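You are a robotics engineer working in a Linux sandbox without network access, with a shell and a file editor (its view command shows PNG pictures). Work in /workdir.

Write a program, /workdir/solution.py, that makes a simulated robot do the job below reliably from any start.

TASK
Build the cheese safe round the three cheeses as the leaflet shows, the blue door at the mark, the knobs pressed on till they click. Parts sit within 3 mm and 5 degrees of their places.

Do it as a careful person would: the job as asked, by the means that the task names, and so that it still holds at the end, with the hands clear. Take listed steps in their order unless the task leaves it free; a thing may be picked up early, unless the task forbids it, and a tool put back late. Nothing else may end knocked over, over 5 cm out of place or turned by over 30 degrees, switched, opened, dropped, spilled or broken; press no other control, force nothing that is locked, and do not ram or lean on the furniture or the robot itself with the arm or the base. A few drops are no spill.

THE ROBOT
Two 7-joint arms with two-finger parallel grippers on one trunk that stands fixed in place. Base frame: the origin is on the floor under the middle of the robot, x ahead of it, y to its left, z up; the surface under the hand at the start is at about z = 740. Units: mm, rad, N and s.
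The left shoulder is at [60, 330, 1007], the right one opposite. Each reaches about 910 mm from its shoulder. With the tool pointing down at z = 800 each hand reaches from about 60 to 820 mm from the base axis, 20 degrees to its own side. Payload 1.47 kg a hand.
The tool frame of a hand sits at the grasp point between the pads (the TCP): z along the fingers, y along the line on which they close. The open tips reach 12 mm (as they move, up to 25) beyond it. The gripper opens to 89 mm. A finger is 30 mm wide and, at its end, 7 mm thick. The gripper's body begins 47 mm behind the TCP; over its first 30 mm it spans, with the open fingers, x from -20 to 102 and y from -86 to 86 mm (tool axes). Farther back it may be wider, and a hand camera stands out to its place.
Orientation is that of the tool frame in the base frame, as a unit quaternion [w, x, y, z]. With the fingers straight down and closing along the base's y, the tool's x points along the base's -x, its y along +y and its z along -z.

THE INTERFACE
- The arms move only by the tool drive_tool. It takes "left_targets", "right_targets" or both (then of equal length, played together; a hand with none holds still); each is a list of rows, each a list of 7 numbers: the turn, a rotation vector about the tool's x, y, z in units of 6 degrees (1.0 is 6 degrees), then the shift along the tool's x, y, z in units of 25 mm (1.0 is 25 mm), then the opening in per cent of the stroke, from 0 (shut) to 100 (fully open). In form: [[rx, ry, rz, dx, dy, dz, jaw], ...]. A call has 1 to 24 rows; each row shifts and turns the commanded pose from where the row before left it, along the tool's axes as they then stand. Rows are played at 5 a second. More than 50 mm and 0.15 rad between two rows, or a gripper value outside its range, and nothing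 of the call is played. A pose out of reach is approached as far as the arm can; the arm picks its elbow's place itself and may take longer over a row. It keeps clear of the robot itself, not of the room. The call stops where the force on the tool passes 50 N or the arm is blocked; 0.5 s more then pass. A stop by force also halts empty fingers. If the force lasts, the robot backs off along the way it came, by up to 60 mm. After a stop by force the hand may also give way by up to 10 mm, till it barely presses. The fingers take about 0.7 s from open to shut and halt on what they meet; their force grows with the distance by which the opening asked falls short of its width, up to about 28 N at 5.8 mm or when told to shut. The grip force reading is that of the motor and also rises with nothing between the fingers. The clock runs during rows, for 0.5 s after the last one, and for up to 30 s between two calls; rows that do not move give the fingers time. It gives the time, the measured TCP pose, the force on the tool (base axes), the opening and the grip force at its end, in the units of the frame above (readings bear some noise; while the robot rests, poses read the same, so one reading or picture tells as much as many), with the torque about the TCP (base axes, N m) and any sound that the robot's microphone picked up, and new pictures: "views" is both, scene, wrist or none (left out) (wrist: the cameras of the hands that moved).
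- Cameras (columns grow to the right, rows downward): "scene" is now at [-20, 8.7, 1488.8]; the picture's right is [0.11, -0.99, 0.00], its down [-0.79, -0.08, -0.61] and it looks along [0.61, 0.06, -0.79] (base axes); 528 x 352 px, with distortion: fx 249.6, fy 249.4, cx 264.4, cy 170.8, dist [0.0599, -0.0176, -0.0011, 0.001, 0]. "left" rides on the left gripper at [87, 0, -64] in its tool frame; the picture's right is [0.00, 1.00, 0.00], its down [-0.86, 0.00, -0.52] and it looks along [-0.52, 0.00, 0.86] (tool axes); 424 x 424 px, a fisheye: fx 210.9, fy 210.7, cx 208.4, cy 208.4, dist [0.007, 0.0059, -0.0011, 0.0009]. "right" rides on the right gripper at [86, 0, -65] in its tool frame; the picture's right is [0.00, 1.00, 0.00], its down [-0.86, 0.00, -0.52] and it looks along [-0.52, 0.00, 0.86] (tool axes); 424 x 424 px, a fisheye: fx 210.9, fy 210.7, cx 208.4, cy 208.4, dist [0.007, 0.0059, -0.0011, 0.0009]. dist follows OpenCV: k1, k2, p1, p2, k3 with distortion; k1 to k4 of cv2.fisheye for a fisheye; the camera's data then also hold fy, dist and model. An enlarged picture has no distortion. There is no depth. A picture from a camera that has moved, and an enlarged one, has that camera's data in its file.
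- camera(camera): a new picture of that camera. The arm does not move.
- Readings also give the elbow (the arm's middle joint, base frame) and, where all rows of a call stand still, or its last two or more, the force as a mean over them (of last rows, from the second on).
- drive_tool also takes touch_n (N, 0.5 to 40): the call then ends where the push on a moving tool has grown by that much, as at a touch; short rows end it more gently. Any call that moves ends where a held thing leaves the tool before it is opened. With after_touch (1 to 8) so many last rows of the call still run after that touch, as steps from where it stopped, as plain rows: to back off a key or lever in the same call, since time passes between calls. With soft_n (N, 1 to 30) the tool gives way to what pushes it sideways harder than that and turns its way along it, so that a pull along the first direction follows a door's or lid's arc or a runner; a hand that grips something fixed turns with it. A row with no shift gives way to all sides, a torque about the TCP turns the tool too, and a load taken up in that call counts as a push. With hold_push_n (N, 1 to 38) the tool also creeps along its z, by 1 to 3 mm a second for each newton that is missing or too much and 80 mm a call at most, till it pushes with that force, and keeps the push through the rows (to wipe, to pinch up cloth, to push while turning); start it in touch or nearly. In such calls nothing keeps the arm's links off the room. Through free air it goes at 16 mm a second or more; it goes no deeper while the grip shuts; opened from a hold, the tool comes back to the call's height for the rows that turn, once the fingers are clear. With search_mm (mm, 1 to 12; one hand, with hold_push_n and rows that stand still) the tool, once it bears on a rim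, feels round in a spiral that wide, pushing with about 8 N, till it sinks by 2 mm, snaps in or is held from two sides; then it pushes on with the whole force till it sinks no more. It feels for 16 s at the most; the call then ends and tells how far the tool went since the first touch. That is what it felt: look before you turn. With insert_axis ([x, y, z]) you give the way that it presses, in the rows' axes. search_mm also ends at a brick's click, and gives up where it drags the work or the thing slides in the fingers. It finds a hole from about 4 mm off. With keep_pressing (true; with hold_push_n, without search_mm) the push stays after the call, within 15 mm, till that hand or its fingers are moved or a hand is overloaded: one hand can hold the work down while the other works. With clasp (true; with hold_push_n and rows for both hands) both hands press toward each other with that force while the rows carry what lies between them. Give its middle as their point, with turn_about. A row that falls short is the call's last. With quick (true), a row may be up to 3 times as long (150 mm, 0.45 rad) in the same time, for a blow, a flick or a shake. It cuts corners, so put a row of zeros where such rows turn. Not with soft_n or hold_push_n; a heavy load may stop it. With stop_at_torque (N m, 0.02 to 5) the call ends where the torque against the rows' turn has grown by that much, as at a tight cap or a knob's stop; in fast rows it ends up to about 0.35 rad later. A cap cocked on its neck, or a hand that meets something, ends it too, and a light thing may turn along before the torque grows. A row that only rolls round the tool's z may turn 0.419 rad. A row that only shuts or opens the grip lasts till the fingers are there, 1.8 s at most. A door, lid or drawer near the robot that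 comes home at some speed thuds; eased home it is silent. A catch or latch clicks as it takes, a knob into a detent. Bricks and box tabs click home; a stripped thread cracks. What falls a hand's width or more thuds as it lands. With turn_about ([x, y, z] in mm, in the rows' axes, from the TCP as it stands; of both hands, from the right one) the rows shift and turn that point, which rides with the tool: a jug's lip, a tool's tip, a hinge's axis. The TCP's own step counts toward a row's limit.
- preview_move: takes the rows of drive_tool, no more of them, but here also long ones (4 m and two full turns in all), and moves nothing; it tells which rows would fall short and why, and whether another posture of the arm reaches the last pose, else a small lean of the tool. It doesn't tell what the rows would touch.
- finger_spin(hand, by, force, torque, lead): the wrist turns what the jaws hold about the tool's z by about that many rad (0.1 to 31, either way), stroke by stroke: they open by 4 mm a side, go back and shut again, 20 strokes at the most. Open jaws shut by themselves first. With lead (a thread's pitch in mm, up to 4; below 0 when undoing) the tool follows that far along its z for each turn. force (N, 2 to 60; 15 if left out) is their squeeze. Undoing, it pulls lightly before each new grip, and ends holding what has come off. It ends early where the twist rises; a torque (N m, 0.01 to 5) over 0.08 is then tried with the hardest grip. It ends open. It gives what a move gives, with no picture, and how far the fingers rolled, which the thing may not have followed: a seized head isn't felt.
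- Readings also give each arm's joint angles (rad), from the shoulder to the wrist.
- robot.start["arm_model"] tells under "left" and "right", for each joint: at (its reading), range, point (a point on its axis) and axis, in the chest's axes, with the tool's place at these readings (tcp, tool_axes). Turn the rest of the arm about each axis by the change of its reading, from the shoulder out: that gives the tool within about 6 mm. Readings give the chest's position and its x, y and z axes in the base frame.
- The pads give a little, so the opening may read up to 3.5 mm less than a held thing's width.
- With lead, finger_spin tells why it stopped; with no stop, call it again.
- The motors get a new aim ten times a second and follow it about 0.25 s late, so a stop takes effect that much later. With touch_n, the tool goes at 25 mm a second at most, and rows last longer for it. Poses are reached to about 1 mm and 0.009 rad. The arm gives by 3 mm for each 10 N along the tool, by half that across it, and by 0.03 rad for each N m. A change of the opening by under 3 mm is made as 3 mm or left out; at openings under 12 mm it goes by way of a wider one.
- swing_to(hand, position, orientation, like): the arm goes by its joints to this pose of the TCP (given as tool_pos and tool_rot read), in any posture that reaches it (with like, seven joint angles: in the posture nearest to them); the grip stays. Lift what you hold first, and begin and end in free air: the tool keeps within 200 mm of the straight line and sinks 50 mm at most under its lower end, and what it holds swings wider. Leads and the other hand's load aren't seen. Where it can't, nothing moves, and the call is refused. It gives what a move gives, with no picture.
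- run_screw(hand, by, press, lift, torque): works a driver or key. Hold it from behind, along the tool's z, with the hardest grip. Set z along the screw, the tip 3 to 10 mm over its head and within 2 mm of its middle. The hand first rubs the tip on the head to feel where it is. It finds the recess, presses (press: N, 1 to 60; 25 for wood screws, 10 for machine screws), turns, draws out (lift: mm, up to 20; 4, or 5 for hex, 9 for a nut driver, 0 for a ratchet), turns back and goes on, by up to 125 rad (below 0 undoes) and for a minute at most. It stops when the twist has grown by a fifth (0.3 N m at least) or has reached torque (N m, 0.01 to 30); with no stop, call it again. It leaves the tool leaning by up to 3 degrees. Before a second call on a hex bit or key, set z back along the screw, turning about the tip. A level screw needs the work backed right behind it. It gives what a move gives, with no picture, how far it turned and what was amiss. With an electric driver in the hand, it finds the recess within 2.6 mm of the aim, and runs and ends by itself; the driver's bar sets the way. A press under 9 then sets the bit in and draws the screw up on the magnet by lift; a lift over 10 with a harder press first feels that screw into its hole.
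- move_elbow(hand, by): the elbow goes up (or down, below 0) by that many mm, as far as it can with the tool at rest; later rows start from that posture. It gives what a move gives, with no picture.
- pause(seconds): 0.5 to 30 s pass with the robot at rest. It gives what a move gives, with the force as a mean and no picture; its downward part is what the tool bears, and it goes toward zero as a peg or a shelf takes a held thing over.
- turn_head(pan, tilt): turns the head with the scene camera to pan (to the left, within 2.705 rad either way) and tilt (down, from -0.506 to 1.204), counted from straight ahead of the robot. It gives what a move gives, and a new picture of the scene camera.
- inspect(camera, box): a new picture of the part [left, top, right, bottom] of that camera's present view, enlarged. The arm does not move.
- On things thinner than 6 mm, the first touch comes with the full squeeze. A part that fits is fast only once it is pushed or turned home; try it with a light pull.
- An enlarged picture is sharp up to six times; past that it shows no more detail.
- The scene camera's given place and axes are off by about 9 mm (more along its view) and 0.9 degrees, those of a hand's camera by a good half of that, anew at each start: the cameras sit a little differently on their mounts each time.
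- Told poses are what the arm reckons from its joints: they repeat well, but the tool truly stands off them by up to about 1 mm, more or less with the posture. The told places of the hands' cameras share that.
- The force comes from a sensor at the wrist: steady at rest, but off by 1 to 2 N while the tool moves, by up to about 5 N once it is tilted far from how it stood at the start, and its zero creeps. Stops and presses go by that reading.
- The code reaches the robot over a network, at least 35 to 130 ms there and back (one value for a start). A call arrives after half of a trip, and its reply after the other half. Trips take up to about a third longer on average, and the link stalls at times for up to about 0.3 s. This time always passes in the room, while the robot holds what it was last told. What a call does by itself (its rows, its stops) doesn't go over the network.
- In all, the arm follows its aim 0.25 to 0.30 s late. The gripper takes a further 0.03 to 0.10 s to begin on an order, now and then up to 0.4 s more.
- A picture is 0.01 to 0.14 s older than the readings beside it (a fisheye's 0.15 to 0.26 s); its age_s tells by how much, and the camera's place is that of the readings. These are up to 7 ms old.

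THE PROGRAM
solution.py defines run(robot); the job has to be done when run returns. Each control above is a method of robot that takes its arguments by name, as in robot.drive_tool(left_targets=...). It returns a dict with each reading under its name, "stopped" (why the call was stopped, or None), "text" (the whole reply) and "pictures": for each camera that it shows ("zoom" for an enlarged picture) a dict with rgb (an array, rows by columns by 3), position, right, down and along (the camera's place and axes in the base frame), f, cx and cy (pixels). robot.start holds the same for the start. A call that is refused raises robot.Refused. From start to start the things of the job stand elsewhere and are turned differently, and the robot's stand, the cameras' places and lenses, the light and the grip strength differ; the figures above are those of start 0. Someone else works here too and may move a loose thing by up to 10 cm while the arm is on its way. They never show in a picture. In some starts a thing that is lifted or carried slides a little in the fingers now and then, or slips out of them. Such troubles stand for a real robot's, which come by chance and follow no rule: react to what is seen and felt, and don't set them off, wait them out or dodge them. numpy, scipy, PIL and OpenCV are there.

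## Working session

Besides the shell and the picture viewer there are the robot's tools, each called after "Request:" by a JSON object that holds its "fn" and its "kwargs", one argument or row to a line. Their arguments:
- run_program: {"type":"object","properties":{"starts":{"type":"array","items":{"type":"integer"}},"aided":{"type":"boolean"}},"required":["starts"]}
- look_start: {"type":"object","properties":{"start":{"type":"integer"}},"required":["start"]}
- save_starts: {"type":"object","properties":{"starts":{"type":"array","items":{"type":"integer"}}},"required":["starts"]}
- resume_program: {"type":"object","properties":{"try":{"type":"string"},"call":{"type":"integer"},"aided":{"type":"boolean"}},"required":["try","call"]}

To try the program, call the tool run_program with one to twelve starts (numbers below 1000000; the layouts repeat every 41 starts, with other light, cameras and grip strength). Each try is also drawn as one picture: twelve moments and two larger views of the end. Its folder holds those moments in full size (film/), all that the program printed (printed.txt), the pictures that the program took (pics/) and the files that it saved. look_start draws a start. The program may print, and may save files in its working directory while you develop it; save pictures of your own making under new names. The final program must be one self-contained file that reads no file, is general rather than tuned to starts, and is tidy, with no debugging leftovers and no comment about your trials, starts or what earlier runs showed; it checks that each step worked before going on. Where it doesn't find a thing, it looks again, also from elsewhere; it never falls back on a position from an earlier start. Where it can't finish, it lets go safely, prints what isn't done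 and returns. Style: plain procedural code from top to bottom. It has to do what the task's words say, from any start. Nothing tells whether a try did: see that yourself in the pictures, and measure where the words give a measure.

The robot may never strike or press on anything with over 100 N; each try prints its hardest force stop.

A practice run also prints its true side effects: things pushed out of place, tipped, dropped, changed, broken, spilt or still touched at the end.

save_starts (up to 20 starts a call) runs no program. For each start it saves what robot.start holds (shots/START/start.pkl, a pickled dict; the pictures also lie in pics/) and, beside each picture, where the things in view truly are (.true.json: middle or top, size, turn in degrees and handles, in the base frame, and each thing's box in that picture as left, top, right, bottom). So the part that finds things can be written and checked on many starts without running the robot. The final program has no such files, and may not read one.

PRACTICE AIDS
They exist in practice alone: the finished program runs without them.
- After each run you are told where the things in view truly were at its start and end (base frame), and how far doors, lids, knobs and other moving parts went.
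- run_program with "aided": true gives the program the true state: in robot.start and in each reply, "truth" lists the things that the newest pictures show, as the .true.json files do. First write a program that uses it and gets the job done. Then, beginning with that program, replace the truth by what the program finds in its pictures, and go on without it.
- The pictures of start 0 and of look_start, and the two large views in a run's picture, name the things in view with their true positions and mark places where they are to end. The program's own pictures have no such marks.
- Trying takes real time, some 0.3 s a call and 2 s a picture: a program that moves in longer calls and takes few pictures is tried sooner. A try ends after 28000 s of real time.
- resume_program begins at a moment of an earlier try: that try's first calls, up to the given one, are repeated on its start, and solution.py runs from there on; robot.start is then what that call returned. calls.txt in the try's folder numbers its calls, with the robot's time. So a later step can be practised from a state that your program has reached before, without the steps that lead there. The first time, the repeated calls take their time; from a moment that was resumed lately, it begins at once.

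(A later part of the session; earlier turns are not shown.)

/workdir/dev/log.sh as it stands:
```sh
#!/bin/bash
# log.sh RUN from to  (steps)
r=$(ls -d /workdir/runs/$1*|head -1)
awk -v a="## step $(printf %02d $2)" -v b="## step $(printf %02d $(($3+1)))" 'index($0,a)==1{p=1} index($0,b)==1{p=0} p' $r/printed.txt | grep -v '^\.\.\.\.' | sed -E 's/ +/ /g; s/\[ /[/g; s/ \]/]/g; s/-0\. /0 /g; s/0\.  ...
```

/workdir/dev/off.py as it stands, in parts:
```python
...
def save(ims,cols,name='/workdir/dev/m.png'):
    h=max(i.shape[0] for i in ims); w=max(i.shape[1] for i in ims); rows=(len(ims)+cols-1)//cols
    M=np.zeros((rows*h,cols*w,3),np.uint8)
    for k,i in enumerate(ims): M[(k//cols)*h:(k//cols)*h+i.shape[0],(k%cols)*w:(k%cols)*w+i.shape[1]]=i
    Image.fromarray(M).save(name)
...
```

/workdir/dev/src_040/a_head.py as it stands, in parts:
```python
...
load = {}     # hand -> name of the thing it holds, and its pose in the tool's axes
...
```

View /workdir/dev/m.png

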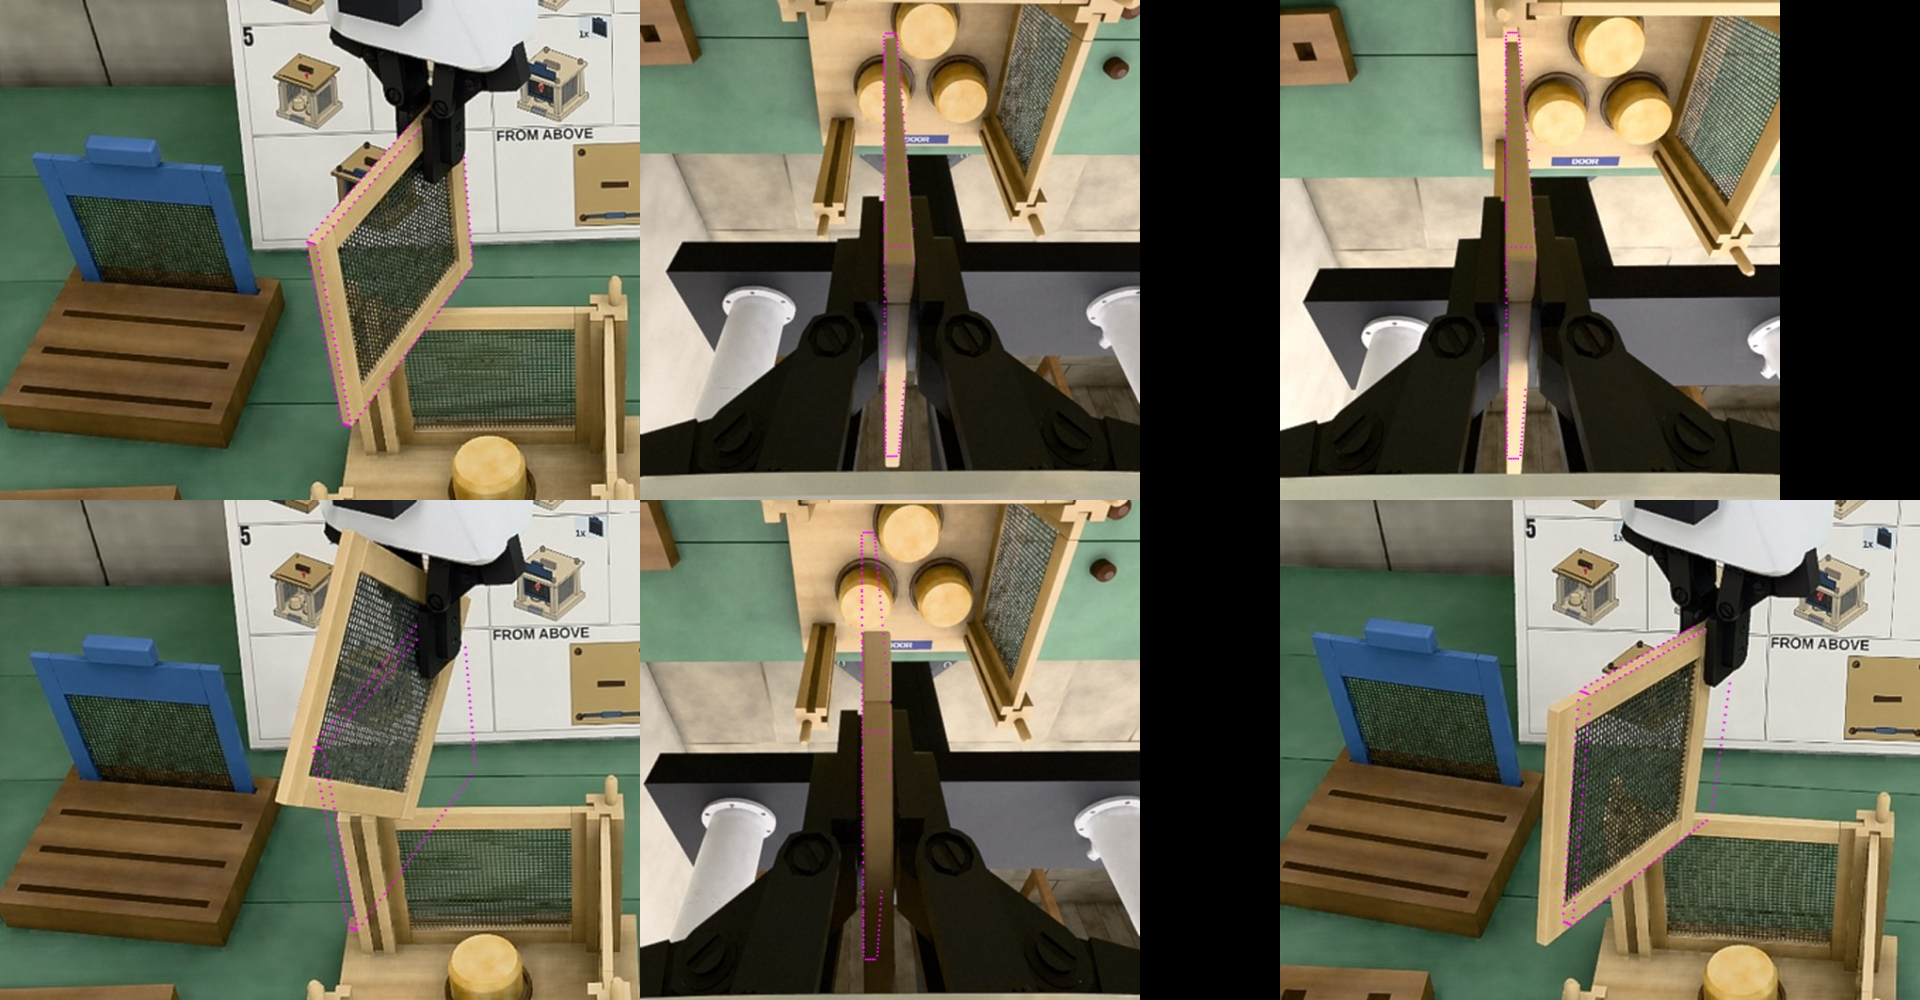

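```bash
cd /workdir; cat > dev/t31.py <<'E'
import re,glob,numpy as np
D=[]
for r in sorted(glob.glob('/workdir/runs/03[389]_*')+glob.glob('/workdir/runs/04*')):
    prev=None
    for l in open(r+'/printed.txt'):
        m=re.match(r"\s+\[(\d+)\] (settle|dip) .*?-> (\w*) pos \[[^\]]*\] F \[([^\]]+)\]",l)
        if m:
            F=[float(x) for x in m[4].split()]
            if m[2]=='settle': prev=F
            elif m[3]=='True': D.append((round(F[2]-prev[2],1),r[-11:],m[1]))
D.sort(); a=np.array([d[0] for d in D]); print(len(a),np.percentile(a,[1,5,25,50,75,90,95,99])); print(D[-22:])
E
python dev/t31.py; dev/log.sh 040_start45 10 12 | grep -v "fit#" | head -70
```

```text
199 [-0.5   -0.31  -0.1    0.1    0.2    0.3    0.4    0.802]
[(0.3, '040_start51', '252'), (0.3, '040_start56', '374'), (0.3, '040_start56', '377'), (0.3, '040_start60', '265'), (0.4, '033_start13', '539'), (0.4, '033_start16', '483'), (0.4, '039_start44', '333'), (0.4, '039_start57', '325'), (0.4, '039_start59', '370'), (0.4, '039_start59', '615'), (0.4, '040_start48', '533'), (0.4, '040_start56', '306'), (0.4, '040_start58', '501'), (0.5, '033_start15', '394'), (0.5, '039_start44', '627'), (0.5, '040_start51', '257'), (0.6, '040_start45', '536'), (0.7, '039_start59', '602'), (0.7, '040_start45', '548'), (0.8, '039_start44', '621'), (0.9, '033_start12', '503'), (1.5, '040_start48', '381')]
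## step 10 install panel
 [284] grasp cost 12.7 left panel 1 at [663.84 304.11 746.] tilt 14
 [292] set_jaw t=478.9 ['left', 0.0] -> pos [660.3 292.6 871.8] F [0 0.5 -0.1] w 5.9 g 21.2 
 [297] head#294 panel 1 slid [-1.11 0.26 -0.05 -0.31 -0.05 0.18] merit 0.65 truth-belief [-0.51 1.82 -0.41]
 [300] edge#295 panel 1 slid [0.2 0.26 0 0.58 0 -0.48] merit 0.89 truth-belief [-0.12 1.2 0.2]
 mouth [0.05 -0.52 130 0 0 0.06] half 73.2
 [308] settle t=500.9 ['left'] -> pos [658.9 18.7 1029.4] F [0.2 0.1 -0.8] w 5.9 g 21.4 miss [0.39 -0.32 0.22] rot [-0.09 -0.18 -0.19]
 [309] dip t=502.1 ['left', 4.5] -> True pos [658.9 18.9 1025.6] F [-0.1 -0.4 -1.] w 5.9 g 20.9 
 [314] settle t=506.3 ['left'] -> pos [660.2 20.7 1023.9] F [-0.2 0.1 -0.7] w 5.9 g 20.8 miss [-0.4 0.3 0.46] rot [-0.01 -0.08 -0.2]
 [315] dip t=507.6 ['left', 4.5] -> True pos [659.8 20.9 1020.1] F [-0.2 0.4 -0.8] w 5.9 g 21.2 
 [318] lower t=516.7 ['left', 12.0] -> 6.17 pos [659.8 16.1 901.9] F [-0.4 0.2 0.2] w 5.9 g 21.3 
!! [318] t=516.7 TROUBLE ('the panel does not go down its grooves',) in slide_home < put_panel < install < persist < persist < build
 [321] head#301 panel 1 slid [0.35 0.73 6.63 -0.51 0.43 0.16] merit 0.92 truth-belief [-1.12 1.59 0.46]
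 [324] edge#302 panel 1 slid [0.1 -0.95 0 0.46 0 -0.2] merit 0.91 truth-belief [0.24 1.95 0.75]
 mouth [0.3 -0.36 130 0 0 0.15] half 73.16
 [328] settle t=528.1 ['left'] -> pos [659.9 21.1 1036.] F [0.1 0 -0.7] w 5.9 g 21.0 miss [-0.54 0.26 -0.02] rot [0.05 -0.28 0.]
 [329] dip t=529.3 ['left', 4.5] -> True pos [660 21. 1031.8] F [-0.2 0 -0.5] w 5.9 g 21.2 
 [330] settle t=530.1 ['left'] -> pos [659.8 22.3 1029.7] F [0.1 0 -0.8] w 5.9 g 21.1 miss [0.33 0.17 0.69] rot [0.05 0.22 0.]
 [331] dip t=531.4 ['left', 4.5] -> True pos [659.9 21.9 1026.5] F [0.3 -0.4 -0.8] w 5.9 g 21.3 
 [334] lower t=540.2 ['left', 12.0] -> -0.25 pos [659.8 15.2 902.2] F [-0.4 0.9 3.7] w 5.9 g 21.1 
 [335] set_jaw t=541.6 ['left', 22.0] -> pos [659.7 15.2 902.2] F [0.1 0.1 -0.2] w 22.1 g 0.1 
== 10: call 338 t=544.1 real 825 q [0.41 0.68 -0.]
## step 11 install panel
 [338] grasp cost 6.2 left panel 2 at [703.45 303.3 746.] tilt 7
 [346] set_jaw t=555.6 ['left', 0.0] -> pos [703. 301.2 862.4] F [0.4 0.4 -0.8] w 5.9 g 21.1 
 [350] head#331 panel 2 slid [-1.77 0.38 2.37 -0.59 0.28 0.4] merit 0.97 truth-belief [0.17 1.72 -0.75]
 [353] edge#332 panel 2 slid [0.69 -1.56 0 0.06 0 -0.51] merit 0.95 truth-belief [0.91 -0.4 -4.83]
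 mouth [-0.1 -0.11 130 0 0 0.15] half 72.72
 [358] settle t=573.1 ['left'] -> pos [573.7 -78.9 1023.5] F [0 0.3 -0.5] w 5.9 g 21.2 miss [-0.6 0.22 -0.33] rot [0.21 -0.16 -0.01]
 [359] dip t=574.4 ['left', 4.5] -> True pos [573.9 -78.7 1018.4] F [-0.4 0 -1.] w 5.9 g 21.3 
 [362] settle t=576.9 ['left'] -> pos [571.8 -80.1 1017.6] F [-0.1 0.2 -0.8] w 5.9 g 21.1 miss [-0.42 0.09 -0.34] rot [-0.25 0.34 0.12]
 [363] dip t=578.1 ['left', 4.5] -> True pos [571.9 -80 1013.5] F [0.2 0 -1.] w 5.9 g 20.9 
 [366] lower t=587.2 ['left', 12.0] -> 5.03 pos [577.8 -80 893.9] F [-0.4 0 -0.4] w 5.9 g 21.4 
 [367] set_jaw t=588.2 ['left', 22.0] -> pos [577.7 -80 893.8] F [-0.1 0.1 -0.7] w 22.1 g 0.2 
== 11: call 370 t=590.5 real 909 q [0.61 0.61 0.13]
## step 12 install panel
 [370] grasp cost 14.7 left panel 3 at [745.46 300.25 746.] tilt 7
 [378] set_jaw t=602.8 ['left', 0.0] -> pos [742.7 256.1 862.6] F [-0.2 0.6 2.] w 5.9 g 21.4 
 [382] head#345 panel 3 slid [1.52 0.5 0.1 0.75 0.11 0.1] merit 0.95 truth-belief [-0.33 1.23 0.36]
 [385] edge#346 panel 3 slid [-0.04 0.21 0 -0.65 0 -0.31] merit 0.75 truth-belief [0.17 1.6 0.3]
 mouth [-0.02 0.34 130 0 0 -0.02] half 73.06
 [391] settle t=621.3 ['left'] -> pos [498. -38.4 1023.5] F [0.2 0 -1.1] w 5.9 g 21.1 miss [-0.13 0.32 -0.58] rot [0.37 0.2 -0.34]
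 [392] dip t=623.4 ['left', 4.5] -> True pos [498. -38.3 1019.4] F [-0.1 0.3 -0.8] w 5.9 g 21.4 
 [394] settle t=625.0 ['left'] -> pos [500.1 -35.7 1017.6] F [0.4 -0.1 -0.8] w 5.9 g 21.2 miss [0.17 -0.26 -0.6] rot [-0.07 -0.46 0.18]
 [395] dip t=626.2 ['left', 4.5] -> True pos [500.3 -35.7 1012.9] F [-0.3 0.1 -0.6] w 5.9 g 21.0 
 [398] lower t=634.9 ['left', 12.0] -> -0.07 pos [499.8 -42.9 886.7] F [-0.7 1.6 5.9] w 5.9 g 21.3 
 [399] set_jaw t=636.3 ['left', 22.0] -> pos [499.8 -42.8 886.8] F [-0.2 -0.1 -0.4] w 22.1 g 0.1 
== 12: call 402 t=638.6 real 978 q [0.45 0.47 0.36]
```

```bash
cd /workdir; dev/log.sh 040_start56 14 22 | grep -v "fit#.* \(roof\|base\|post\|panel\)" | awk '/fit#/{k=$1; n[k]++; if($0 ~ /share (0\.[6-9]|1)/ || n[k]==1) print; next} {print}' | cut -c1-150 | head -150
```

```text
## step 14 install knob
 [407] grasp cost 5.0 right knob 4 at [468. -156. 740.] tilt 0
 [410] fit#318 knob d[0.31 0.97 -0.16 0 0 0.] share 0.84 at [468.31 -156.53 739.84] 0.0
 [413] set_jaw t=675.4 ['right', 17.0] -> pos [467.8 -156.4 766.1] F [0.2 0 0.3] w 18.5 g 19.0 
 [418] hand#319 knob 4 slid [-0.59 -0.21 0.65 -0.63 0 0.03] merit 0.98 truth-belief [1.14 -0.69 0.35]
 [421] settle t=691.4 ['right'] -> pos [627.8 -25.5 951.2] F [-0.1 -0.2 0.5] w 18.5 g 18.4 miss [0.27 -0.07 -0.45] rot [-0.08 -0.17 -0.25]
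 [422] lower t=693.2 ['right', 4.0] -> 0.95 pos [628.2 -25.3 937.7] F [0 0 0.7] w 18.5 g 18.0 
 [423] set_jaw t=694.5 ['right', 42.0] -> pos [628.2 -25.1 937.6] F [0.2 0.3 0.3] w 41.4 g 0.1 
== 14: call 424 t=695.8 real 1021 q [0.27 0.66 0.36]
## step 15 g
 [426] set_jaw t=697.9 ['right', 0.0] -> pos [627.9 -25.1 967.6] F [-0.1 0.1 0.6] w 0.0 g 19.6 
 [427] drive_tool t=700.8 stopped=stopped in row 11 (right hand): the force on the tool changed by as much as was asked; the commanded pose now lies o
 [428] press t=702.1 ['knob 4'] -> 
== 15: call 428 t=702.1 real 1030 q [0.27 0.66 0.35]
## step 16 install knob
 [428] grasp cost 7.4 right knob 3 at [624. -504. 740.] tilt 12
 [431] fit#339 knob d[0.65 0.08 -0.04 0 0 0.] share 1.00 at [624.65 -503.92 739.96] 0.0
 [434] set_jaw t=713.8 ['right', 17.0] -> pos [620.6 -502.9 770.2] F [0 0.1 0.5] w 18.9 g 18.7 
 [436] drive_tool t=718.9 stopped=stopped in row 16 (right hand): the held thing left the tool; the commanded pose is now the measured one ['heard: th
!! [436] t=718.9 TROUBLE ('the knob slipped out of the fingers',) in check_load < drive < travel < hover < bring < put_knob
 [437] drive_tool t=722.4 stopped=None ['heard: thud']
@@ found [('knob 3', [504.0, 142.0, 910.0])]
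 [471] grasp cost 7.7 left knob 3 at [504.1 141.84 910.] tilt 0
 [474] fit#349 knob d[-1.22 -3.93 0.23 0 0 0.] share 0.26 at [517.88 152.9 910.23] 0.0
 [476] follow knob 3 True [504.1 141.84] -> [567.1 162.84]
 [476] grasp cost 7.2 left knob 3 at [567.1 162.84 910.] tilt 0
 [479] fit#375 knob d[4.13 3.18 -0.3 0 0 0.] share 0.36 at [562.23 170.52 909.7] 0.0
 [481] follow knob 3 True [567.1 162.84] -> [495.1 162.84]
 [481] grasp cost 6.9 left knob 3 at [495.1 162.84 910.] tilt 0
 [484] fit#401 knob d[3.87 -1.01 0.1 0 0 0.] share 0.30 at [495.97 163.32 910.1] 0.0
 [486] follow knob 3 True [495.1 162.84] -> [429.1 201.84]
 [486] grasp cost 4.0 left knob 3 at [429.1 201.84 910.] tilt 0
 [489] fit#427 knob d[-2.35 1.5 0.19 0 0 0.] share 0.28 at [411.75 194.34 910.19] 0.0
 [491] follow knob 3 True [429.1 201.84] -> [441.1 273.84]
 [491] grasp cost 3.9 left knob 3 at [441.1 273.84 910.] tilt 0
 [494] fit#453 knob d[-3.64 -1.19 0.34 0 0 0.] share 0.29 at [422.46 257.64 910.34] 0.0
 [496] follow knob 3 True [441.1 273.84] -> [456.1 345.84]
 [496] grasp cost 4.0 left knob 3 at [456.1 345.84 910.] tilt 0
 [499] fit#479 knob d[-3.58 -4.49 -0.4 0 0 0.] share 0.25 at [437.52 342.85 909.6] 0.0
 [501] follow knob 3 True [456.1 345.84] -> [546.1 315.84]
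 [501] grasp cost 3.9 left knob 3 at [546.1 315.84 910.] tilt 0
 [504] fit#505 knob d[-0.28 0.82 -0.08 0 0 0.] share 0.26 at [547.32 318.15 909.92] 0.0
 [506] follow knob 3 True [546.1 315.84] -> [630.1 240.84]
 [506] grasp cost 4.0 left knob 3 at [630.1 240.84 910.] tilt 0
 [509] fit#531 knob d[1.46 0.42 0.29 0 0 0.] share 0.24 at [646.56 244.26 910.29] 0.0
 [511] follow knob 3 False [630.1 240.84] -> [630.1 240.84]
!! [511] t=822.4 TROUBLE ('the knob is not where it was',) in locate < pick_up < install < persist < persist < build
@@ found [('knob 3', [444.0, 13.0, 910.0])]
 [534] grasp cost 7.7 right knob 2 at [552. -504. 740.] tilt 12
 [537] fit#566 knob d[0.85 0.03 0.17 0 0 0.] share 1.00 at [551.35 -505.47 740.17] 0.0
 [540] set_jaw t=870.5 ['right', 17.0] -> pos [548.3 -506.1 769.] F [0 0.2 0.1] w 18.9 g 19.1 
 [545] hand#567 knob 2 slid [0.03 -0.29 -0.17 -0.1 0 -0.05] merit 0.96 truth-belief [0.45 -0.56 -0.49]
 [548] settle t=887.4 ['right'] -> pos [590.9 140.9 952.9] F [-0.5 -0.1 0.3] w 18.9 g 19.4 miss [-0.08 0.03 -0.08] rot [0 0.03 -0.01]
 [549] lower t=888.8 ['right', 4.0] -> 10.98 pos [591.3 141.9 949.8] F [-0.2 0.1 1.4] w 18.9 g 19.8 
 [552] hand#587 knob 2 slid [-0.21 -0.24 0.5 -0.22 0 -0.09] merit 0.94 truth-belief [1.42 -0.21 0.74]
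 [553] settle t=892.2 ['right'] -> pos [591.6 140.4 952.6] F [-0.1 0.4 0.3] w 18.9 g 18.8 miss [-0.24 0.57 0.76] rot [0.03 0.17 -0.04]
 [554] lower t=893.7 ['right', 4.0] -> 10.44 pos [591.7 141.1 949.8] F [-0.3 0.1 1.] w 18.9 g 19.2 
 [557] hand#588 knob 2 slid [-0.09 -0.11 -0.43 0.11 0 0.08] merit 1.00 truth-belief [1.11 -0.18 0.55]
 [559] settle t=898.1 ['right'] -> pos [593.6 141.9 952.2] F [-0.1 0 0.4] w 18.9 g 19.2 miss [-0.48 0.01 0.75] rot [0.15 0.2 -0.09]
 [560] lower t=899.3 ['right', 4.0] -> 10.75 pos [593.6 141.6 949.7] F [-0.3 -0.1 1.1] w 18.9 g 19.1 
 [563] hand#589 knob 2 slid [-0.26 0.31 0.9 -0.08 0 -0.03] merit 0.88 truth-belief [1.15 -0.5 1.39]
 [566] settle t=904.6 ['right'] -> pos [589.6 140.6 953.] F [-0.2 0.3 0.8] w 18.9 g 19.8 miss [-0.51 -0.16 0.88] rot [-0.19 -0.13 -0.12]
 [567] lower t=905.9 ['right', 4.0] -> 9.72 pos [589.7 141.2 949.6] F [-0.6 0.4 1.2] w 18.9 g 19.2 
 [570] hand#590 knob 2 slid [0.19 0.08 -0.57 -0.12 0 -0.03] merit 0.97 truth-belief [0.55 0.04 0.57]
 [571] settle t=909.3 ['right'] -> pos [589.8 143.1 953.4] F [-0.3 0.3 0.5] w 18.9 g 19.3 miss [0.18 -0.36 -0.12] rot [0.06 0.03 -0.07]
 [572] lower t=910.7 ['right', 4.0] -> 10.31 pos [589.8 143.2 949.6] F [-0.3 0.1 0.9] w 18.9 g 19.6 
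 [575] hand#591 knob 2 slid [-0.08 -0.35 -0.12 -0.12 0 -0.] merit 0.98 truth-belief [0.89 -0.31 0.99]
 [576] settle t=914.2 ['right'] -> pos [592.1 139.1 953.4] F [-0.1 0.3 0.5] w 18.9 g 19.5 miss [0.1 0.01 -0.22] rot [-0.11 -0.03 0.41]
 [577] lower t=916.2 ['right', 4.0] -> 1.23 pos [593. 138.9 940.4] F [-0.2 -0.4 1.3] w 18.9 g 19.4 
 [578] set_jaw t=917.2 ['right', 42.0] -> pos [592.9 138.9 940.3] F [-0.2 0 0.1] w 42.2 g 0.1 
== 16: call 579 t=918.5 real 1371 q [0.43 0.78 0.52]
## step 17 g
 [581] set_jaw t=920.7 ['right', 0.0] -> pos [589.4 139.5 967.4] F [-0.1 0.1 0.6] w 0.0 g 19.8 
 [582] drive_tool t=923.8 stopped=stopped in row 12 (right hand): the force on the tool changed by as much as was asked; the commanded pose now lies o
 [583] press t=924.9 ['knob 2'] -> 
== 17: call 583 t=924.9 real 1381 q [0.43 0.77 0.52]
## step 18 install knob
 [583] grasp cost 5.8 right knob 1 at [468. -504. 740.] tilt 0
 [586] fit#592 knob d[-0.64 0.65 0.07 0 0 -0.] share 0.98 at [468.88 -503.77 740.07] -120.0
 [589] set_jaw t=937.1 ['right', 17.0] -> pos [468.1 -503.3 767.2] F [-0.1 0.2 0.5] w 18.9 g 18.9 
 [595] hand#593 knob 1 slid [0.27 -0.29 -0.75 0.49 0 0.03] merit 0.94 truth-belief [0.65 -0.25 -0.16]
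 [598] settle t=955.2 ['right'] -> pos [463.7 -60.2 950.5] F [-0.3 0.4 -0.2] w 18.9 g 18.2 miss [0.48 0.09 -0.05] rot [0.55 -0.21 0.12]
 [599] lower t=956.9 ['right', 4.0] -> 1.65 pos [463.6 -60.2 938.1] F [-0.4 0.1 1.3] w 18.9 g 18.3 
 [600] set_jaw t=958.0 ['right', 42.0] -> pos [463.6 -60.3 938.] F [-0.2 0.1 0.4] w 41.4 g 0.1 
== 18: call 601 t=959.1 real 1432 q [0.04 0.05 0.57]
## step 19 g
 [603] set_jaw t=961.3 ['right', 0.0] -> pos [463.9 -60.1 967.3] F [-0.2 0.4 0.5] w 0.0 g 12.5 
 [604] drive_tool t=963.8 stopped=stopped in row 9 (right hand): the force on the tool changed by as much as was asked; the commanded pose now lies on
 [605] press t=964.9 ['knob 1'] -> 
== 19: call 605 t=964.9 real 1441 q [0.04 0.06 0.56]
## step 20 install knob
 [605] grasp cost 7.2 right knob 3 at [444.1 12.84 910.] tilt 0
 [608] fit#597 knob d[1.46 -0.92 -0.02 0 0 0.] share 0.19 at [456.06 17.92 909.98] 0.0
 [610] follow knob 3 True [444.1 12.84] -> [489.1 147.84]
 [610] grasp cost 7.4 right knob 3 at [489.1 147.84 910.] tilt 0
 [613] fit#623 knob d[0.13 -1.36 -0.55 0 0 0.] share 0.37 at [501.23 150.98 909.45] 0.0
 [615] follow knob 3 True [489.1 147.84] -> [597.1 204.84]
 [615] grasp cost 7.8 left knob 3 at [597.1 204.84 910.] tilt 0
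 [620] fit#649 knob d[5.29 0.45 -0.73 0 0 0.] share 0.58 at [617.39 193.29 909.27] 0.0
 [622] follow knob 3 True [597.1 204.84] -> [618.1 186.84]
 [622] grasp cost 4.3 left knob 3 at [618.1 186.84 910.] tilt 0
 [625] fit#675 knob d[2.43 -0.65 0.01 0 0 0.] share 0.59 at [635.53 174.19 910.01] 0.0
 [625] fit#681 knob d[-3.62 -0.11 0.23 0.01 -0.19 9.12] share 0.75 at [646.13 169.37 919.59] 157.2
 [625] fit#687 knob d[3.64 0.22 -0.57 0.01 0.01 8.88] share 0.68 at [626.57 176.99 918.83] 112.1
 [625] fit#688 knob d[6.31 -2.34 -0.21 -0.01 -0.13 -0.52] share 0.61 at [631.95 172.56 927.52] 179.5
 [625] fit#689 knob d[6.13 -1.84 -0.01 -0.01 0.2 11.06] share 0.66 at [633.78 171.47 927.77] -138.9
 [625] fit#690 knob d[-4.44 -3.24 -0.31 0.01 -0.05 8.94] share 0.63 at [631.02 162.43 927.43] -111.1
 [625] fit#692 knob d[-5.34 1.49 -0.06 0.03 0.12 -6.49] share 0.64 at [637.44 162.69 927.71] -66.5
 [625] fit#698 knob d[4.68 4.7 -0.21 0.01 0.15 11.77] share 0.64 at [634.59 178.64 927.56] 131.7
 [625] fit#699 knob d[6.14 2.38 -0.24 0 0.04 -7.49] share 0.65 at [633.72 178.34 927.51] 142.5
 [625] fit#700 knob d[1.69 -2.51 -0.86 0 0 0.] share 0.65 at [634.79 172.33 930.14] 180.0
 [628] fit#701 knob d[-1.54 0.17 0.36 0 0 -0.] share 0.43 at [645.2 187.41 910.36] 159.1
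 [628] fit#702 knob d[-2.8 3.14 -1.76 -0.02 -0.06 3.87] share 0.60 at [655.37 181.11 917.63] 144.6
 [628] fit#703 knob d[-3.23 1.11 0.41 0 -0.13 -6.6] share 0.66 at [657.7 188. 919.79] -174.0
 [628] fit#713 knob d[-0.46 -5.17 -0.07 -0.03 0.17 25.96] share 0.63 at [657.63 186.61 919.37] -28.0
 [630] follow knob 3 True [646.13 169.37] -> [663.32 254.11]
 [630] grasp cost 5.3 left knob 3 at [663.32 254.11 910.] tilt 0
 [633] fit#727 knob d[-1.83 -7.75 0.06 0 0 -0.] share 0.29 at [681.29 275.7 910.06] 159.1
 [635] follow knob 3 True [663.32 254.11] -> [555.32 182.11]
 [635] grasp cost 5.9 left knob 3 at [555.32 182.11 910.] tilt 0
 [638] fit#753 knob d[-2.32 2.61 -0.44 0 0 -0.] share 0.36 at [571.56 163.85 909.56] 159.1
 [640] follow knob 3 True [555.32 182.11] -> [492.32 233.11]
 [640] grasp cost 4.1 left knob 3 at [492.32 233.11 910.] tilt 0
 [643] fit#779 knob d[-5.79 -2.07 -0.1 0 0 -0.] share 0.25 at [507.47 232.99 909.91] 159.1
 [645] follow knob 3 True [492.32 233.11] -> [516.32 302.11]
 [645] grasp cost 4.0 left knob 3 at [516.32 302.11 910.] tilt 0
 [648] fit#805 knob d[-1.89 -1.43 -0.16 0 0 -0.] share 0.22 at [527.59 307.27 909.84] 159.1
 [650] follow knob 3 True [516.32 302.11] -> [516.32 377.11]
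!! [650] t=1027.2 TROUBLE ('the knob does not stay in place',) in pick_up < install < persist < persist < build < run
@@ found [('knob 3', [516.0, 377.0, 910.0])]
 [659] grasp cost 5.1 left knob 3 at [516.32 377.11 910.] tilt 0
 [662] fit#840 knob d[-6.74 2.76 0.34 0 0 -0.] share 0.17 at [520.14 367.63 910.34] 159.1
 [664] follow knob 3 False [516.32 377.11] -> [516.32 377.11]
!! [664] t=1045.3 TROUBLE ('the knob is not where it was',) in locate < pick_up < install < persist < persist < build
@@ found [('knob 3', [462.0, -15.0, 910.0])]
 [687] grasp cost 7.3 right knob 3 at [462.09 -14.65 910.] tilt 0
 [690] fit#875 knob d[1.53 0.23 0.34 0 0 0.] share 0.27 at [466.62 -29.42 910.34] 0.0
 [692] follow knob 3 False [462.09 -14.65] -> [462.09 -14.65]
!! [692] t=1087.6 TROUBLE ('the knob is not where it was',) in locate < pick_up < install < persist < persist < build
@@ found [('knob 3', [462.0, -15.0, 910.0])]
 [713] grasp cost 7.2 right knob 3 at [462.09 -14.65 910.] tilt 0
 [716] fit#910 knob d[1.03 -0.32 0.03 0 0 0.] share 0.29 at [466.12 -29.97 910.03] 0.0
 [718] follow knob 3 False [462.09 -14.65] -> [462.09 -14.65]
!! [718] t=1128.7 TROUBLE ('the knob is not where it was',) in locate < pick_up < install < persist < persist < build
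@@ found [('knob 3', [462.0, -15.0, 910.0])]
 [739] grasp cost 7.3 right knob 3 at [462.09 -14.65 910.] tilt 0
 [742] fit#945 knob d[1.32 -1.07 0.15 0 0 0.] share 0.31 at [466.4 -30.72 910.15] 0.0
 [744] follow knob 3 True [462.09 -14.65] -> [366.09 -17.65]
 [744] grasp cost 3.8 right knob 3 at [366.09 -17.65 910.] tilt 0
 [747] fit#971 knob d[3.53 -2.95 -0.25 0 0 0.] share 0.34 at [374.12 -28.1 909.75] 0.0
```

```bash
cd /workdir; grep -n "\[43[67]\]" runs/040_start56/printed.txt | cut -c1-300; ls runs/040_start56 | grep -v "^fit\|^held" | tr '\n' ' '; python - <<'E'
exec(open('/workdir/dev/off.py').read())
r='/workdir/runs/040_start56'
f=sorted(glob.glob(r+'/survey*.pkl')); print(f)
P=pickle.load(open(f[1],'rb'))
save([cv2.resize(p['rgb'],(640,427)) for p in P[1:]],3)
E
```

```text
481:  [436] drive_tool t=718.9 stopped=stopped in row 16 (right hand): the held thing left the tool; the commanded pose is now the measured one ['heard: thud']
482:!! [436] t=718.9 TROUBLE ('the knob slipped out of the fingers',) in check_load < drive < travel < hover < bring < put_knob
483:  [437] drive_tool t=722.4 stopped=None ['heard: thud']
calls.txt film film.png follow476.pkl follow481.pkl follow486.pkl follow491.pkl follow496.pkl follow501.pkl follow506.pkl follow511.pkl follow610.pkl follow615.pkl follow622.pkl follow630.pkl follow635.pkl follow640.pkl follow645.pkl follow650.pkl follow664.pkl follow692.pkl follow718.pkl follow744.pkl follow749.pkl follow775.pkl follow801.pkl follow827.pkl follow853.pkl pics printed.txt solution.py state_01.pkl state_02.pkl state_03.pkl state_04.pkl state_05.pkl state_06.pkl state_07.pkl state_08.pkl state_09.pkl state_10.pkl state_11.pkl state_12.pkl state_13.pkl state_14.pkl state_15.pkl state_16.pkl state_17.pkl state_18.pkl state_19.pkl survey009.pkl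 survey445.pkl survey520.pkl survey659.pkl survey673.pkl survey701.pkl survey727.pkl survey758.pkl survey784.pkl survey810.pkl survey836.pkl ['/workdir/runs/040_start56/survey009.pkl', '/workdir/runs/040_start56/survey445.pkl', '/workdir/runs/040_start56/survey520.pkl', '/workdir/runs/040_start56/survey659.pkl', '/workdir/runs/040_start56/survey673.pkl', '/workdir/runs/040_start56/survey701.pkl', '/workdir/runs/040_start56/survey727.pkl', '/workdir/runs/040_start56/survey758.pkl', '/workdir/runs/040_start56/survey784.pkl', '/workdir/runs/040_start56/survey810.pkl', '/workdir/runs/040_start56/survey836.pkl']
```

View /workdir/dev/m.png

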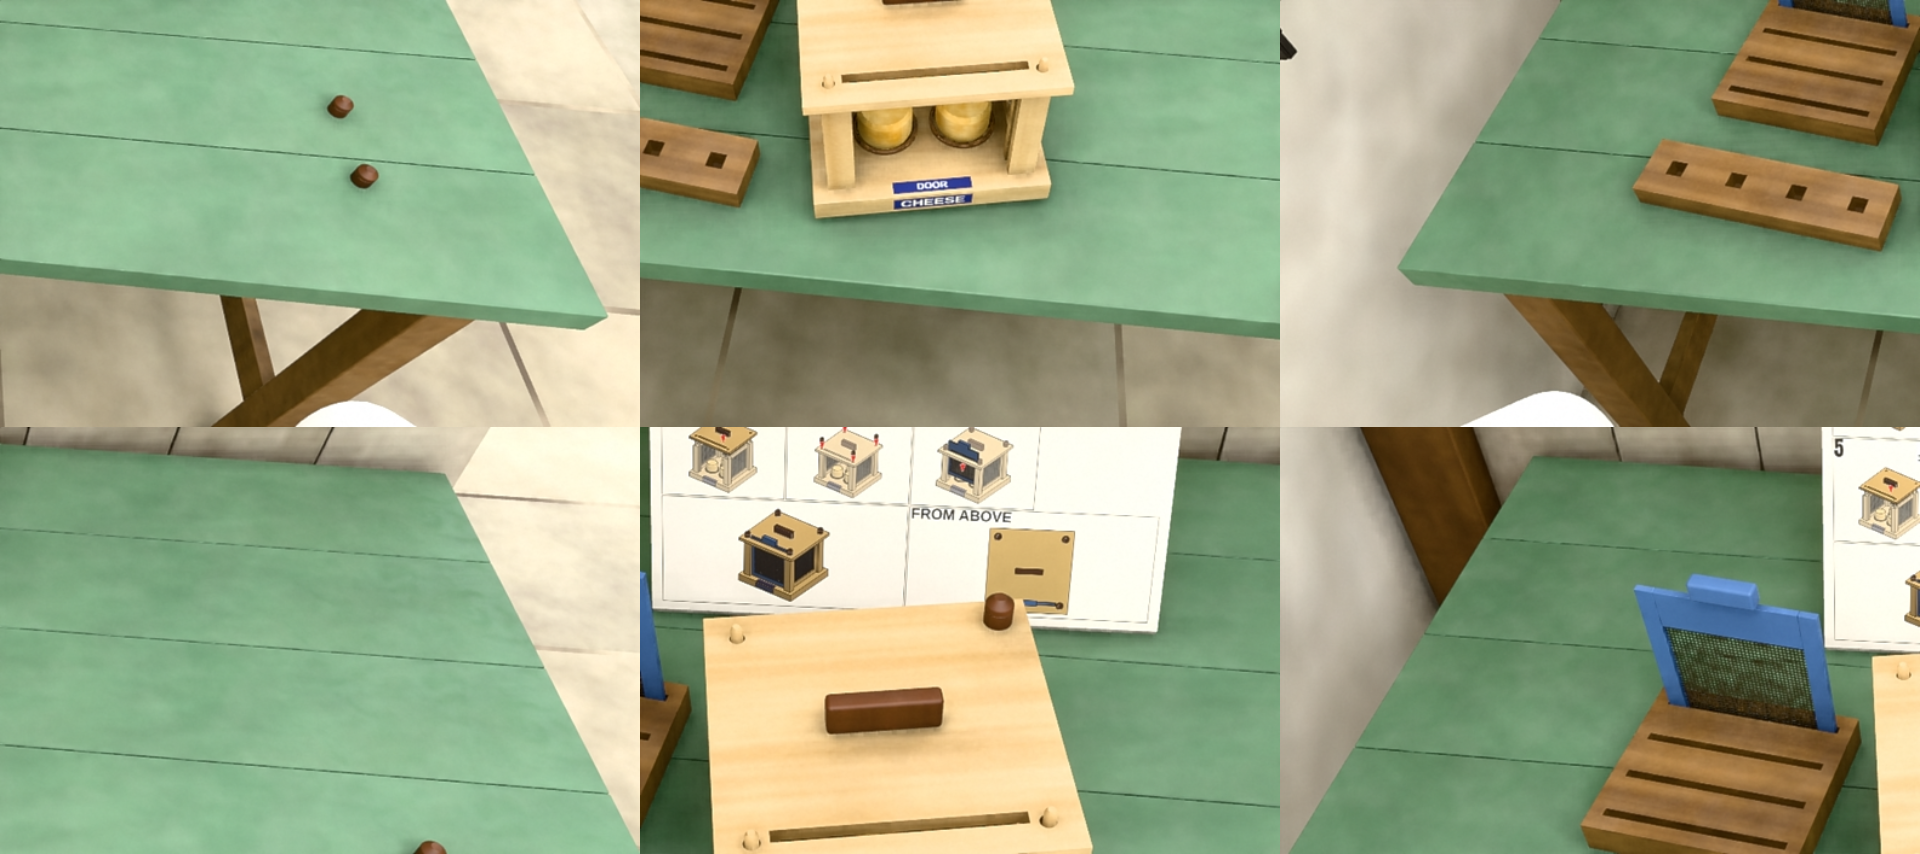

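```bash
cd /workdir; dev/log.sh 040_start43 3 3 | grep -v "fit#.* \(roof\|base\|post\|panel\)" | awk '/fit#/{k=$1; n[k]++; if($0 ~ /share (0\.[7-9]|1)/ || n[k]==1) print; next} {print}' | cut -c1-170 | head -75; grep "@@" runs/040_start46/printed.txt runs/040_start51/printed.txt | cut -c1-200 | head -20
```

```text
## step 03 install cheese
 [91] grasp cost 2.6 right cheese 3 at [405. -78. 740.] tilt 0
 [94] fit#85 cheese d[11.23 3.5 -0.13 0 0 0.] share 0.07 at [401.23 -79. 739.87] 0.0
 [96] follow cheese 3 True [405. -78.] -> [426. -15.]
 [96] grasp cost 2.0 right cheese 3 at [426. -15. 740.] tilt 0
 [99] fit#110 cheese d[0.84 0.16 0.29 0 0 0.] share 0.98 at [426.84 -13.34 740.29] 0.0
 [102] set_jaw t=166.5 ['right', 0.0] -> pos [427.3 -12.4 768.6] F [0.6 0.3 0.1] w 48.7 g 27.9 
@@ inject cheese travel 10 0 at [528. 100 850.] goal [528. 100 770.] base [520 131.]
!! [104] t=171.8 TROUBLE ('the cheese slipped out of the fingers',) in check_load < drive < travel < hover < bring < put_cheese
@@ truth cheese [([511, 83, 793], 0), ([470, -286, 758], 0), ([420, -363, 758], 0)]
@@ found [('cheese 3', [528.0, 100.0, 770.0])]
 [116] grasp cost 6.8 right cheese 3 at [528.01 100.29 770.] tilt 0
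 [119] fit#139 cheese d[5.77 -0.36 1.25 0 0 0.] share 0.48 at [507.34 84.15 771.25] -165.2
 [121] follow base False [519.94 130.74] -> [519.94 130.74]
!! [121] t=198.1 TROUBLE ('the cheese is not where it was',) in locate < pick_up < install < persist < persist < build
@@ found [('cheese 3', [510.0, 85.0, 770.0])]
 [130] grasp cost 3.2 right cheese 1 at [417. -360 740.] tilt 0
 [133] fit#192 cheese d[-0.05 -0.94 0.38 0 0 0.] share 0.94 at [419.95 -362.44 740.38] 0.0
 [136] set_jaw t=227.3 ['right', 0.0] -> pos [420.5 -362.8 768.8] F [0.8 -0.3 -0.5] w 49.3 g 27.2 
 [140] hand#193 cheese 1 slid [-0.4 -0.41 -0.04 0.05 0 -0.06] merit 0.84 truth-belief [1.37 -0.75 0.57]
 [150] settle t=242.8 ['right'] -> pos [529.7 100.7 809.5] F [1.4 0.8 18.] w 49.3 g 26.7 miss [-0.03 1.11 -1.72] rot [-1.49 -0.82 0.01]
 [151] lower t=243.8 ['right', 4.0] -> 10.42 pos [529.6 100.4 809.2] F [1.4 0 -0.2] w 49.3 g 27.1 
 [154] hand#197 cheese 1 slid [6.27 -0.59 3.18 0.49 0 0.05] merit 0.47 truth-belief [3.05 0.8 3.96]
 [155] settle t=247.2 ['right'] -> pos [525.5 96.2 811.2] F [0.9 0.1 -1.1] w 49.3 g 27.3 miss [-0.09 0.31 -0.27] rot [0.01 -0.28 -0.15]
 [156] lower t=248.3 ['right', 4.0] -> 7.47 pos [525.7 96.3 809.4] F [0.7 -0.4 0.1] w 49.3 g 27.3 
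 [159] hand#198 cheese 1 slid [0.93 1.1 -2.93 0.08 0 -0.02] merit 0.47 truth-belief [1.65 0.43 0.58]
 [167] settle t=257.2 ['right'] -> pos [523.3 98.1 808.8] F [1. 0.8 11.7] w 49.3 g 26.9 miss [-0.04 0.33 -0.88] rot [-0.65 -0.32 -0.12]
 [168] lower t=258.3 ['right', 4.0] -> 10.08 pos [523.2 98. 809.] F [0.1 -0.3 1.] w 49.3 g 27.0 
 [171] hand#199 cheese 1 slid [0.37 0.03 0.15 -0.04 0 -0.11] merit 0.52 truth-belief [0.83 0.76 1.06]
 [179] settle t=267.1 ['right'] -> pos [523.6 93.9 809.1] F [1.5 0.6 11.4] w 49.3 g 26.9 miss [-0.12 -0.06 -1.06] rot [-0.77 -0.41 -0.01]
 [180] lower t=268.1 ['right', 4.0] -> 10.28 pos [522.8 92.7 809.4] F [1. -0.9 1.8] w 49.3 g 26.7 
 [183] hand#200 cheese 1 slid [-0.13 0.24 -0.05 0.4 0 -0.03] merit 0.48 truth-belief [0.88 0.54 0.97]
 [189] settle t=275.4 ['right'] -> pos [521.8 96. 809.] F [0.4 0 7.5] w 49.3 g 27.0 miss [-0.26 0.49 -0.96] rot [-0.29 -0.26 0.02]
 [190] lower t=276.5 ['right', 4.0] -> 10.06 pos [520.8 95.1 809.1] F [1.3 0.3 0.4] w 49.3 g 26.7 
 [193] hand#201 cheese 1 slid [-0.05 0.01 0.01 0.21 0 0.07] merit 0.50 truth-belief [1.47 0.65 1.43]
 [201] settle t=285.2 ['right'] -> pos [525.8 97. 809.1] F [0.2 0.8 9.6] w 49.3 g 27.2 miss [-0.36 0.68 -1.09] rot [-0.51 -0.59 0.21]
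 [202] lower t=286.3 ['right', 4.0] -> 10.29 pos [525.7 96.8 809.3] F [0.8 -0.3 0.9] w 49.3 g 27.4 
!! [205] t=288.1 TROUBLE ('the cheese is not seen in the fingers',) in search_load < search_load < measure_load < measure_load < set_in < put_cheese
 [205] hand#202 cheese 1 slid [0 0 0 0 0 0.] merit 0.44 truth-belief [1.15 0.4 0.92]
 [208] hand#203 cheese 1 slid [-1.43 -0.68 2.98 -0.16 0 0.02] merit 0.52 truth-belief [2.77 1.09 3.41]
 [211] settle t=294.8 ['right'] -> pos [524.6 96.4 810.5] F [1.4 -0.1 -1.6] w 49.3 g 26.6 miss [0.03 -0.42 0.59] rot [0.04 -0.03 -0.33]
 [212] lower t=295.9 ['right', 4.0] -> 7.31 pos [525. 96.6 809.4] F [1.4 0.4 -0.9] w 49.3 g 27.1 
!! [215] t=297.7 TROUBLE ('the cheese is not seen in the fingers',) in search_load < search_load < measure_load < measure_load < set_in < put_cheese
 [215] hand#207 cheese 1 slid [0 0 0 0 0 -0.] merit 0.43 truth-belief [3.04 1.63 3.89]
 [218] hand#208 cheese 1 slid [0.39 -0.35 -0.02 0.15 0 0.03] merit 0.41 truth-belief [1.67 1.38 4.06]
 [220] settle t=305.8 ['right'] -> pos [609.9 -41.5 797.] F [1.1 0 -1.5] w 49.3 g 27.1 miss [0.58 -0.04 0.06] rot [-0.19 -0.09 0.01]
 [221] lower t=307.7 ['right', 4.0] -> 7.14 pos [610.3 -41. 779.2] F [2. 0.4 -0.4] w 49.3 g 27.0 
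 [224] hand#209 cheese 1 slid [-0.09 0.11 -0.03 -0.05 0 -0.05] merit 0.56 truth-belief [2.24 1.14 3.84]
 [225] settle t=311.4 ['right'] -> pos [609.7 -40.7 796.9] F [1.2 -0.1 -0.9] w 49.3 g 27.1 miss [-0.04 0.11 0.14] rot [-0.1 -0.05 -0.04]
 [226] lower t=313.3 ['right', 4.0] -> 7.37 pos [610.3 -40.7 779.4] F [1.3 0.5 -0.5] w 49.3 g 27.5 
 [229] hand#210 cheese 1 slid [-0.06 -0.07 0.2 -0.21 0 -0.11] merit 0.56 truth-belief [2.07 0.96 4.23]
 [230] settle t=317.7 ['right'] -> pos [609. -39.5 797.2] F [1.1 0.3 -1.2] w 49.3 g 26.7 miss [0.51 -0.12 0.05] rot [0.15 -0.1 0.06]
 [231] lower t=319.6 ['right', 4.0] -> 7.15 pos [609.9 -39. 779.4] F [1.5 0.3 -0.5] w 49.3 g 27.3 
 [234] hand#211 cheese 1 slid [0.23 -0.14 -0.5 0 0 -0.1] merit 0.57 truth-belief [2.61 1.09 4.16]
 [235] settle t=323.4 ['right'] -> pos [611.2 -42.4 797.4] F [1.3 0.2 -1.2] w 49.3 g 27.1 miss [-0.13 0.46 -0.64] rot [0.15 -0.09 0.16]
 [236] lower t=325.3 ['right', 4.0] -> 7.74 pos [610.5 -42.9 779.5] F [1.4 0.3 -0.8] w 49.3 g 27.2 
 [239] hand#212 cheese 1 slid [-0.25 0.16 -0.2 -0.28 0 -0.03] merit 0.57 truth-belief [2.45 1.11 3.16]
 [240] settle t=328.9 ['right'] -> pos [608.3 -41.4 796.8] F [1.3 0.5 -1.1] w 49.3 g 27.0 miss [-0.06 0.39 -0.24] rot [0.01 0.15 0.19]
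 [241] lower t=330.8 ['right', 4.0] -> 7.54 pos [608.1 -41.2 779.1] F [1.4 0.7 -0.7] w 49.3 g 26.7 
 [244] hand#213 cheese 1 slid [0.15 0.02 0.18 -0.02 0 -0.03] merit 0.58 truth-belief [2.14 1.5 3.54]
 [248] settle t=336.7 ['right'] -> pos [611.6 -39.5 796.9] F [0.9 0.3 -1.3] w 49.3 g 27.1 miss [-0.06 0.37 -0.16] rot [-0.01 0.17 -0.2]
 [249] lower t=338.6 ['right', 4.0] -> 7.66 pos [611.6 -39.2 779.4] F [1.3 0.4 -0.1] w 49.3 g 26.7 
 [252] hand#214 cheese 1 slid [-0.2 -0.22 0.29 -0.07 0 -0.06] merit 0.59 truth-belief [2.38 1.28 4.34]
!! [252] t=340.6 TROUBLE ('the cheese does not go into its place',) in set_in < set_down < clear_hand < look_again < look_again < persist
 [255] hand#215 cheese 1 slid [-0.21 0.27 0.07 -0.04 0 -0.03] merit 0.58 truth-belief [2.79 1.66 4.01]
 [262] settle t=351.9 ['right'] -> pos [525. 96.9 810.5] F [1.1 0.1 -1.5] w 49.3 g 27.3 miss [-0.4 0.36 0.59] rot [-0.18 0.2 -0.2]
 [263] lower t=353.0 ['right', 4.0] -> 7.32 pos [525. 97.1 809.4] F [1.1 0.1 -0.1] w 49.3 g 27.1 
!! [266] t=354.9 TROUBLE ('the cheese is not seen in the fingers',) in search_load < search_load < measure_load < measure_load < set_in < put_cheese
 [266] hand#219 cheese 1 slid [0 0 0 0 0 -0.] merit 0.41 truth-belief [2.65 1.43 4.29]
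 [269] hand#220 cheese 1 slid [0.37 -0.26 -0.47 -0.38 0 0.02] merit 0.57 truth-belief [2.37 1.12 3.93]
 [272] settle t=364.8 ['right'] -> pos [609.9 -40.7 796.5] F [1.2 0 -1.] w 49.3 g 26.8 miss [-0.14 0.03 0.15] rot [0.21 0.02 0.13]
 [273] lower t=366.7 ['right', 4.0] -> 7.77 pos [610.3 -41. 779.4] F [1.2 0.2 -0.5] w 49.3 g 27.0 
 [276] hand#221 cheese 1 slid [-0.18 -0.23 0.24 -0.29 0 -0.06] merit 0.56 truth-belief [2.03 1.2 4.1]
 [277] settle t=370.3 ['right'] -> pos [610.4 -41. 797.5] F [1.1 -0.2 -1.3] w 49.3 g 27.0 miss [0.18 0.34 -0.66] rot [-0.28 -0.18 -0.33]
 [278] lower t=372.3 ['right', 4.0] -> 7.36 pos [610.5 -40.5 779.2] F [1.5 0 -0.7] w 49.3 g 26.8 
runs/040_start46/printed.txt:@@ layout 5 [('cheese', 'travel', 50, 0), ('roof', 'travel', 90, 0), ('knob', 'travel', 400, 100), ('knob', 'lower', 9, 0)]
runs/040_start46/printed.txt:@@ inject cheese travel 50 0 at [470. -97. 850.] goal [480. -62. 770.] base [480. -30.]
runs/040_start46/printed.txt:@@ truth cheese [([464, -121, 788], 0), ([424, -412, 758], 0), ([518, -554, 758], 0)]
runs/040_start46/printed.txt:@@ found [('cheese 1', [455.0, -118.0, 770.0])]
runs/040_start46/printed.txt:@@ inject roof travel 90 0 at [512. -97. 977.] goal [480. -30. 900.] base [480. -30.]
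runs/040_start46/printed.txt:@@ truth roof [([613, -151, 841], 62)]
runs/040_start46/printed.txt:@@ found [('roof', [598.0, -107.0, 740.0])]
runs/040_start46/printed.txt:@@ found [('roof', [598.0, -107.0, 740.0])]
runs/040_start46/printed.txt:@@ found [('roof', [598.0, -107.0, 740.0])]
runs/040_start46/printed.txt:@@ found [('roof', [598.0, -107.0, 740.0])]
runs/040_start46/printed.txt:@@ found [('roof', [598.0, -107.0, 740.0])]
runs/040_start46/printed.txt:@@ found [('roof', [598.0, -107.0, 740.0])]
runs/040_start46/printed.txt:@@ found [('roof', [598.0, -107.0, 740.0])]
runs/040_start46/printed.txt:@@ found [('roof', [598.0, -107.0, 740.0])]
runs/040_start51/printed.txt:@@ layout 10 [('roof', 'travel', 130, 0), ('knob', 'travel', 45, 150), ('knob', 'travel', 400, 190)]
runs/040_start51/printed.txt:@@ inject roof travel 130 0 at [499. -34. 977.] goal [512.  93. 900.] base [512.  93.]
runs/040_start51/printed.txt:@@ truth roof [([534, -37, 843], 67)]
runs/040_start51/printed.txt:@@ found [('roof', [593.0, -50.0, 740.0])]
runs/040_start51/printed.txt:@@ found [('roof', [593.0, -50.0, 740.0])]
runs/040_start51/printed.txt:@@ found [('roof', [593.0, -50.0, 740.0])]
```

```bash
cd /workdir; python - <<'E'
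exec(open('/workdir/dev/off.py').read())
ims=[]
for s,k in ((43,1),(46,2),(51,1)):
    r=f'/workdir/runs/040_start{s}'
    f=sorted(glob.glob(r+'/survey*.pkl'))
    P=pickle.load(open(f[k],'rb'))
    ims+=[cv2.resize(P[i]['rgb'],(600,400)) for i in (2,5)]
save([ims[i] for i in (1,3,5,0,2,4)],3)
E
```

```text
(no output)
```

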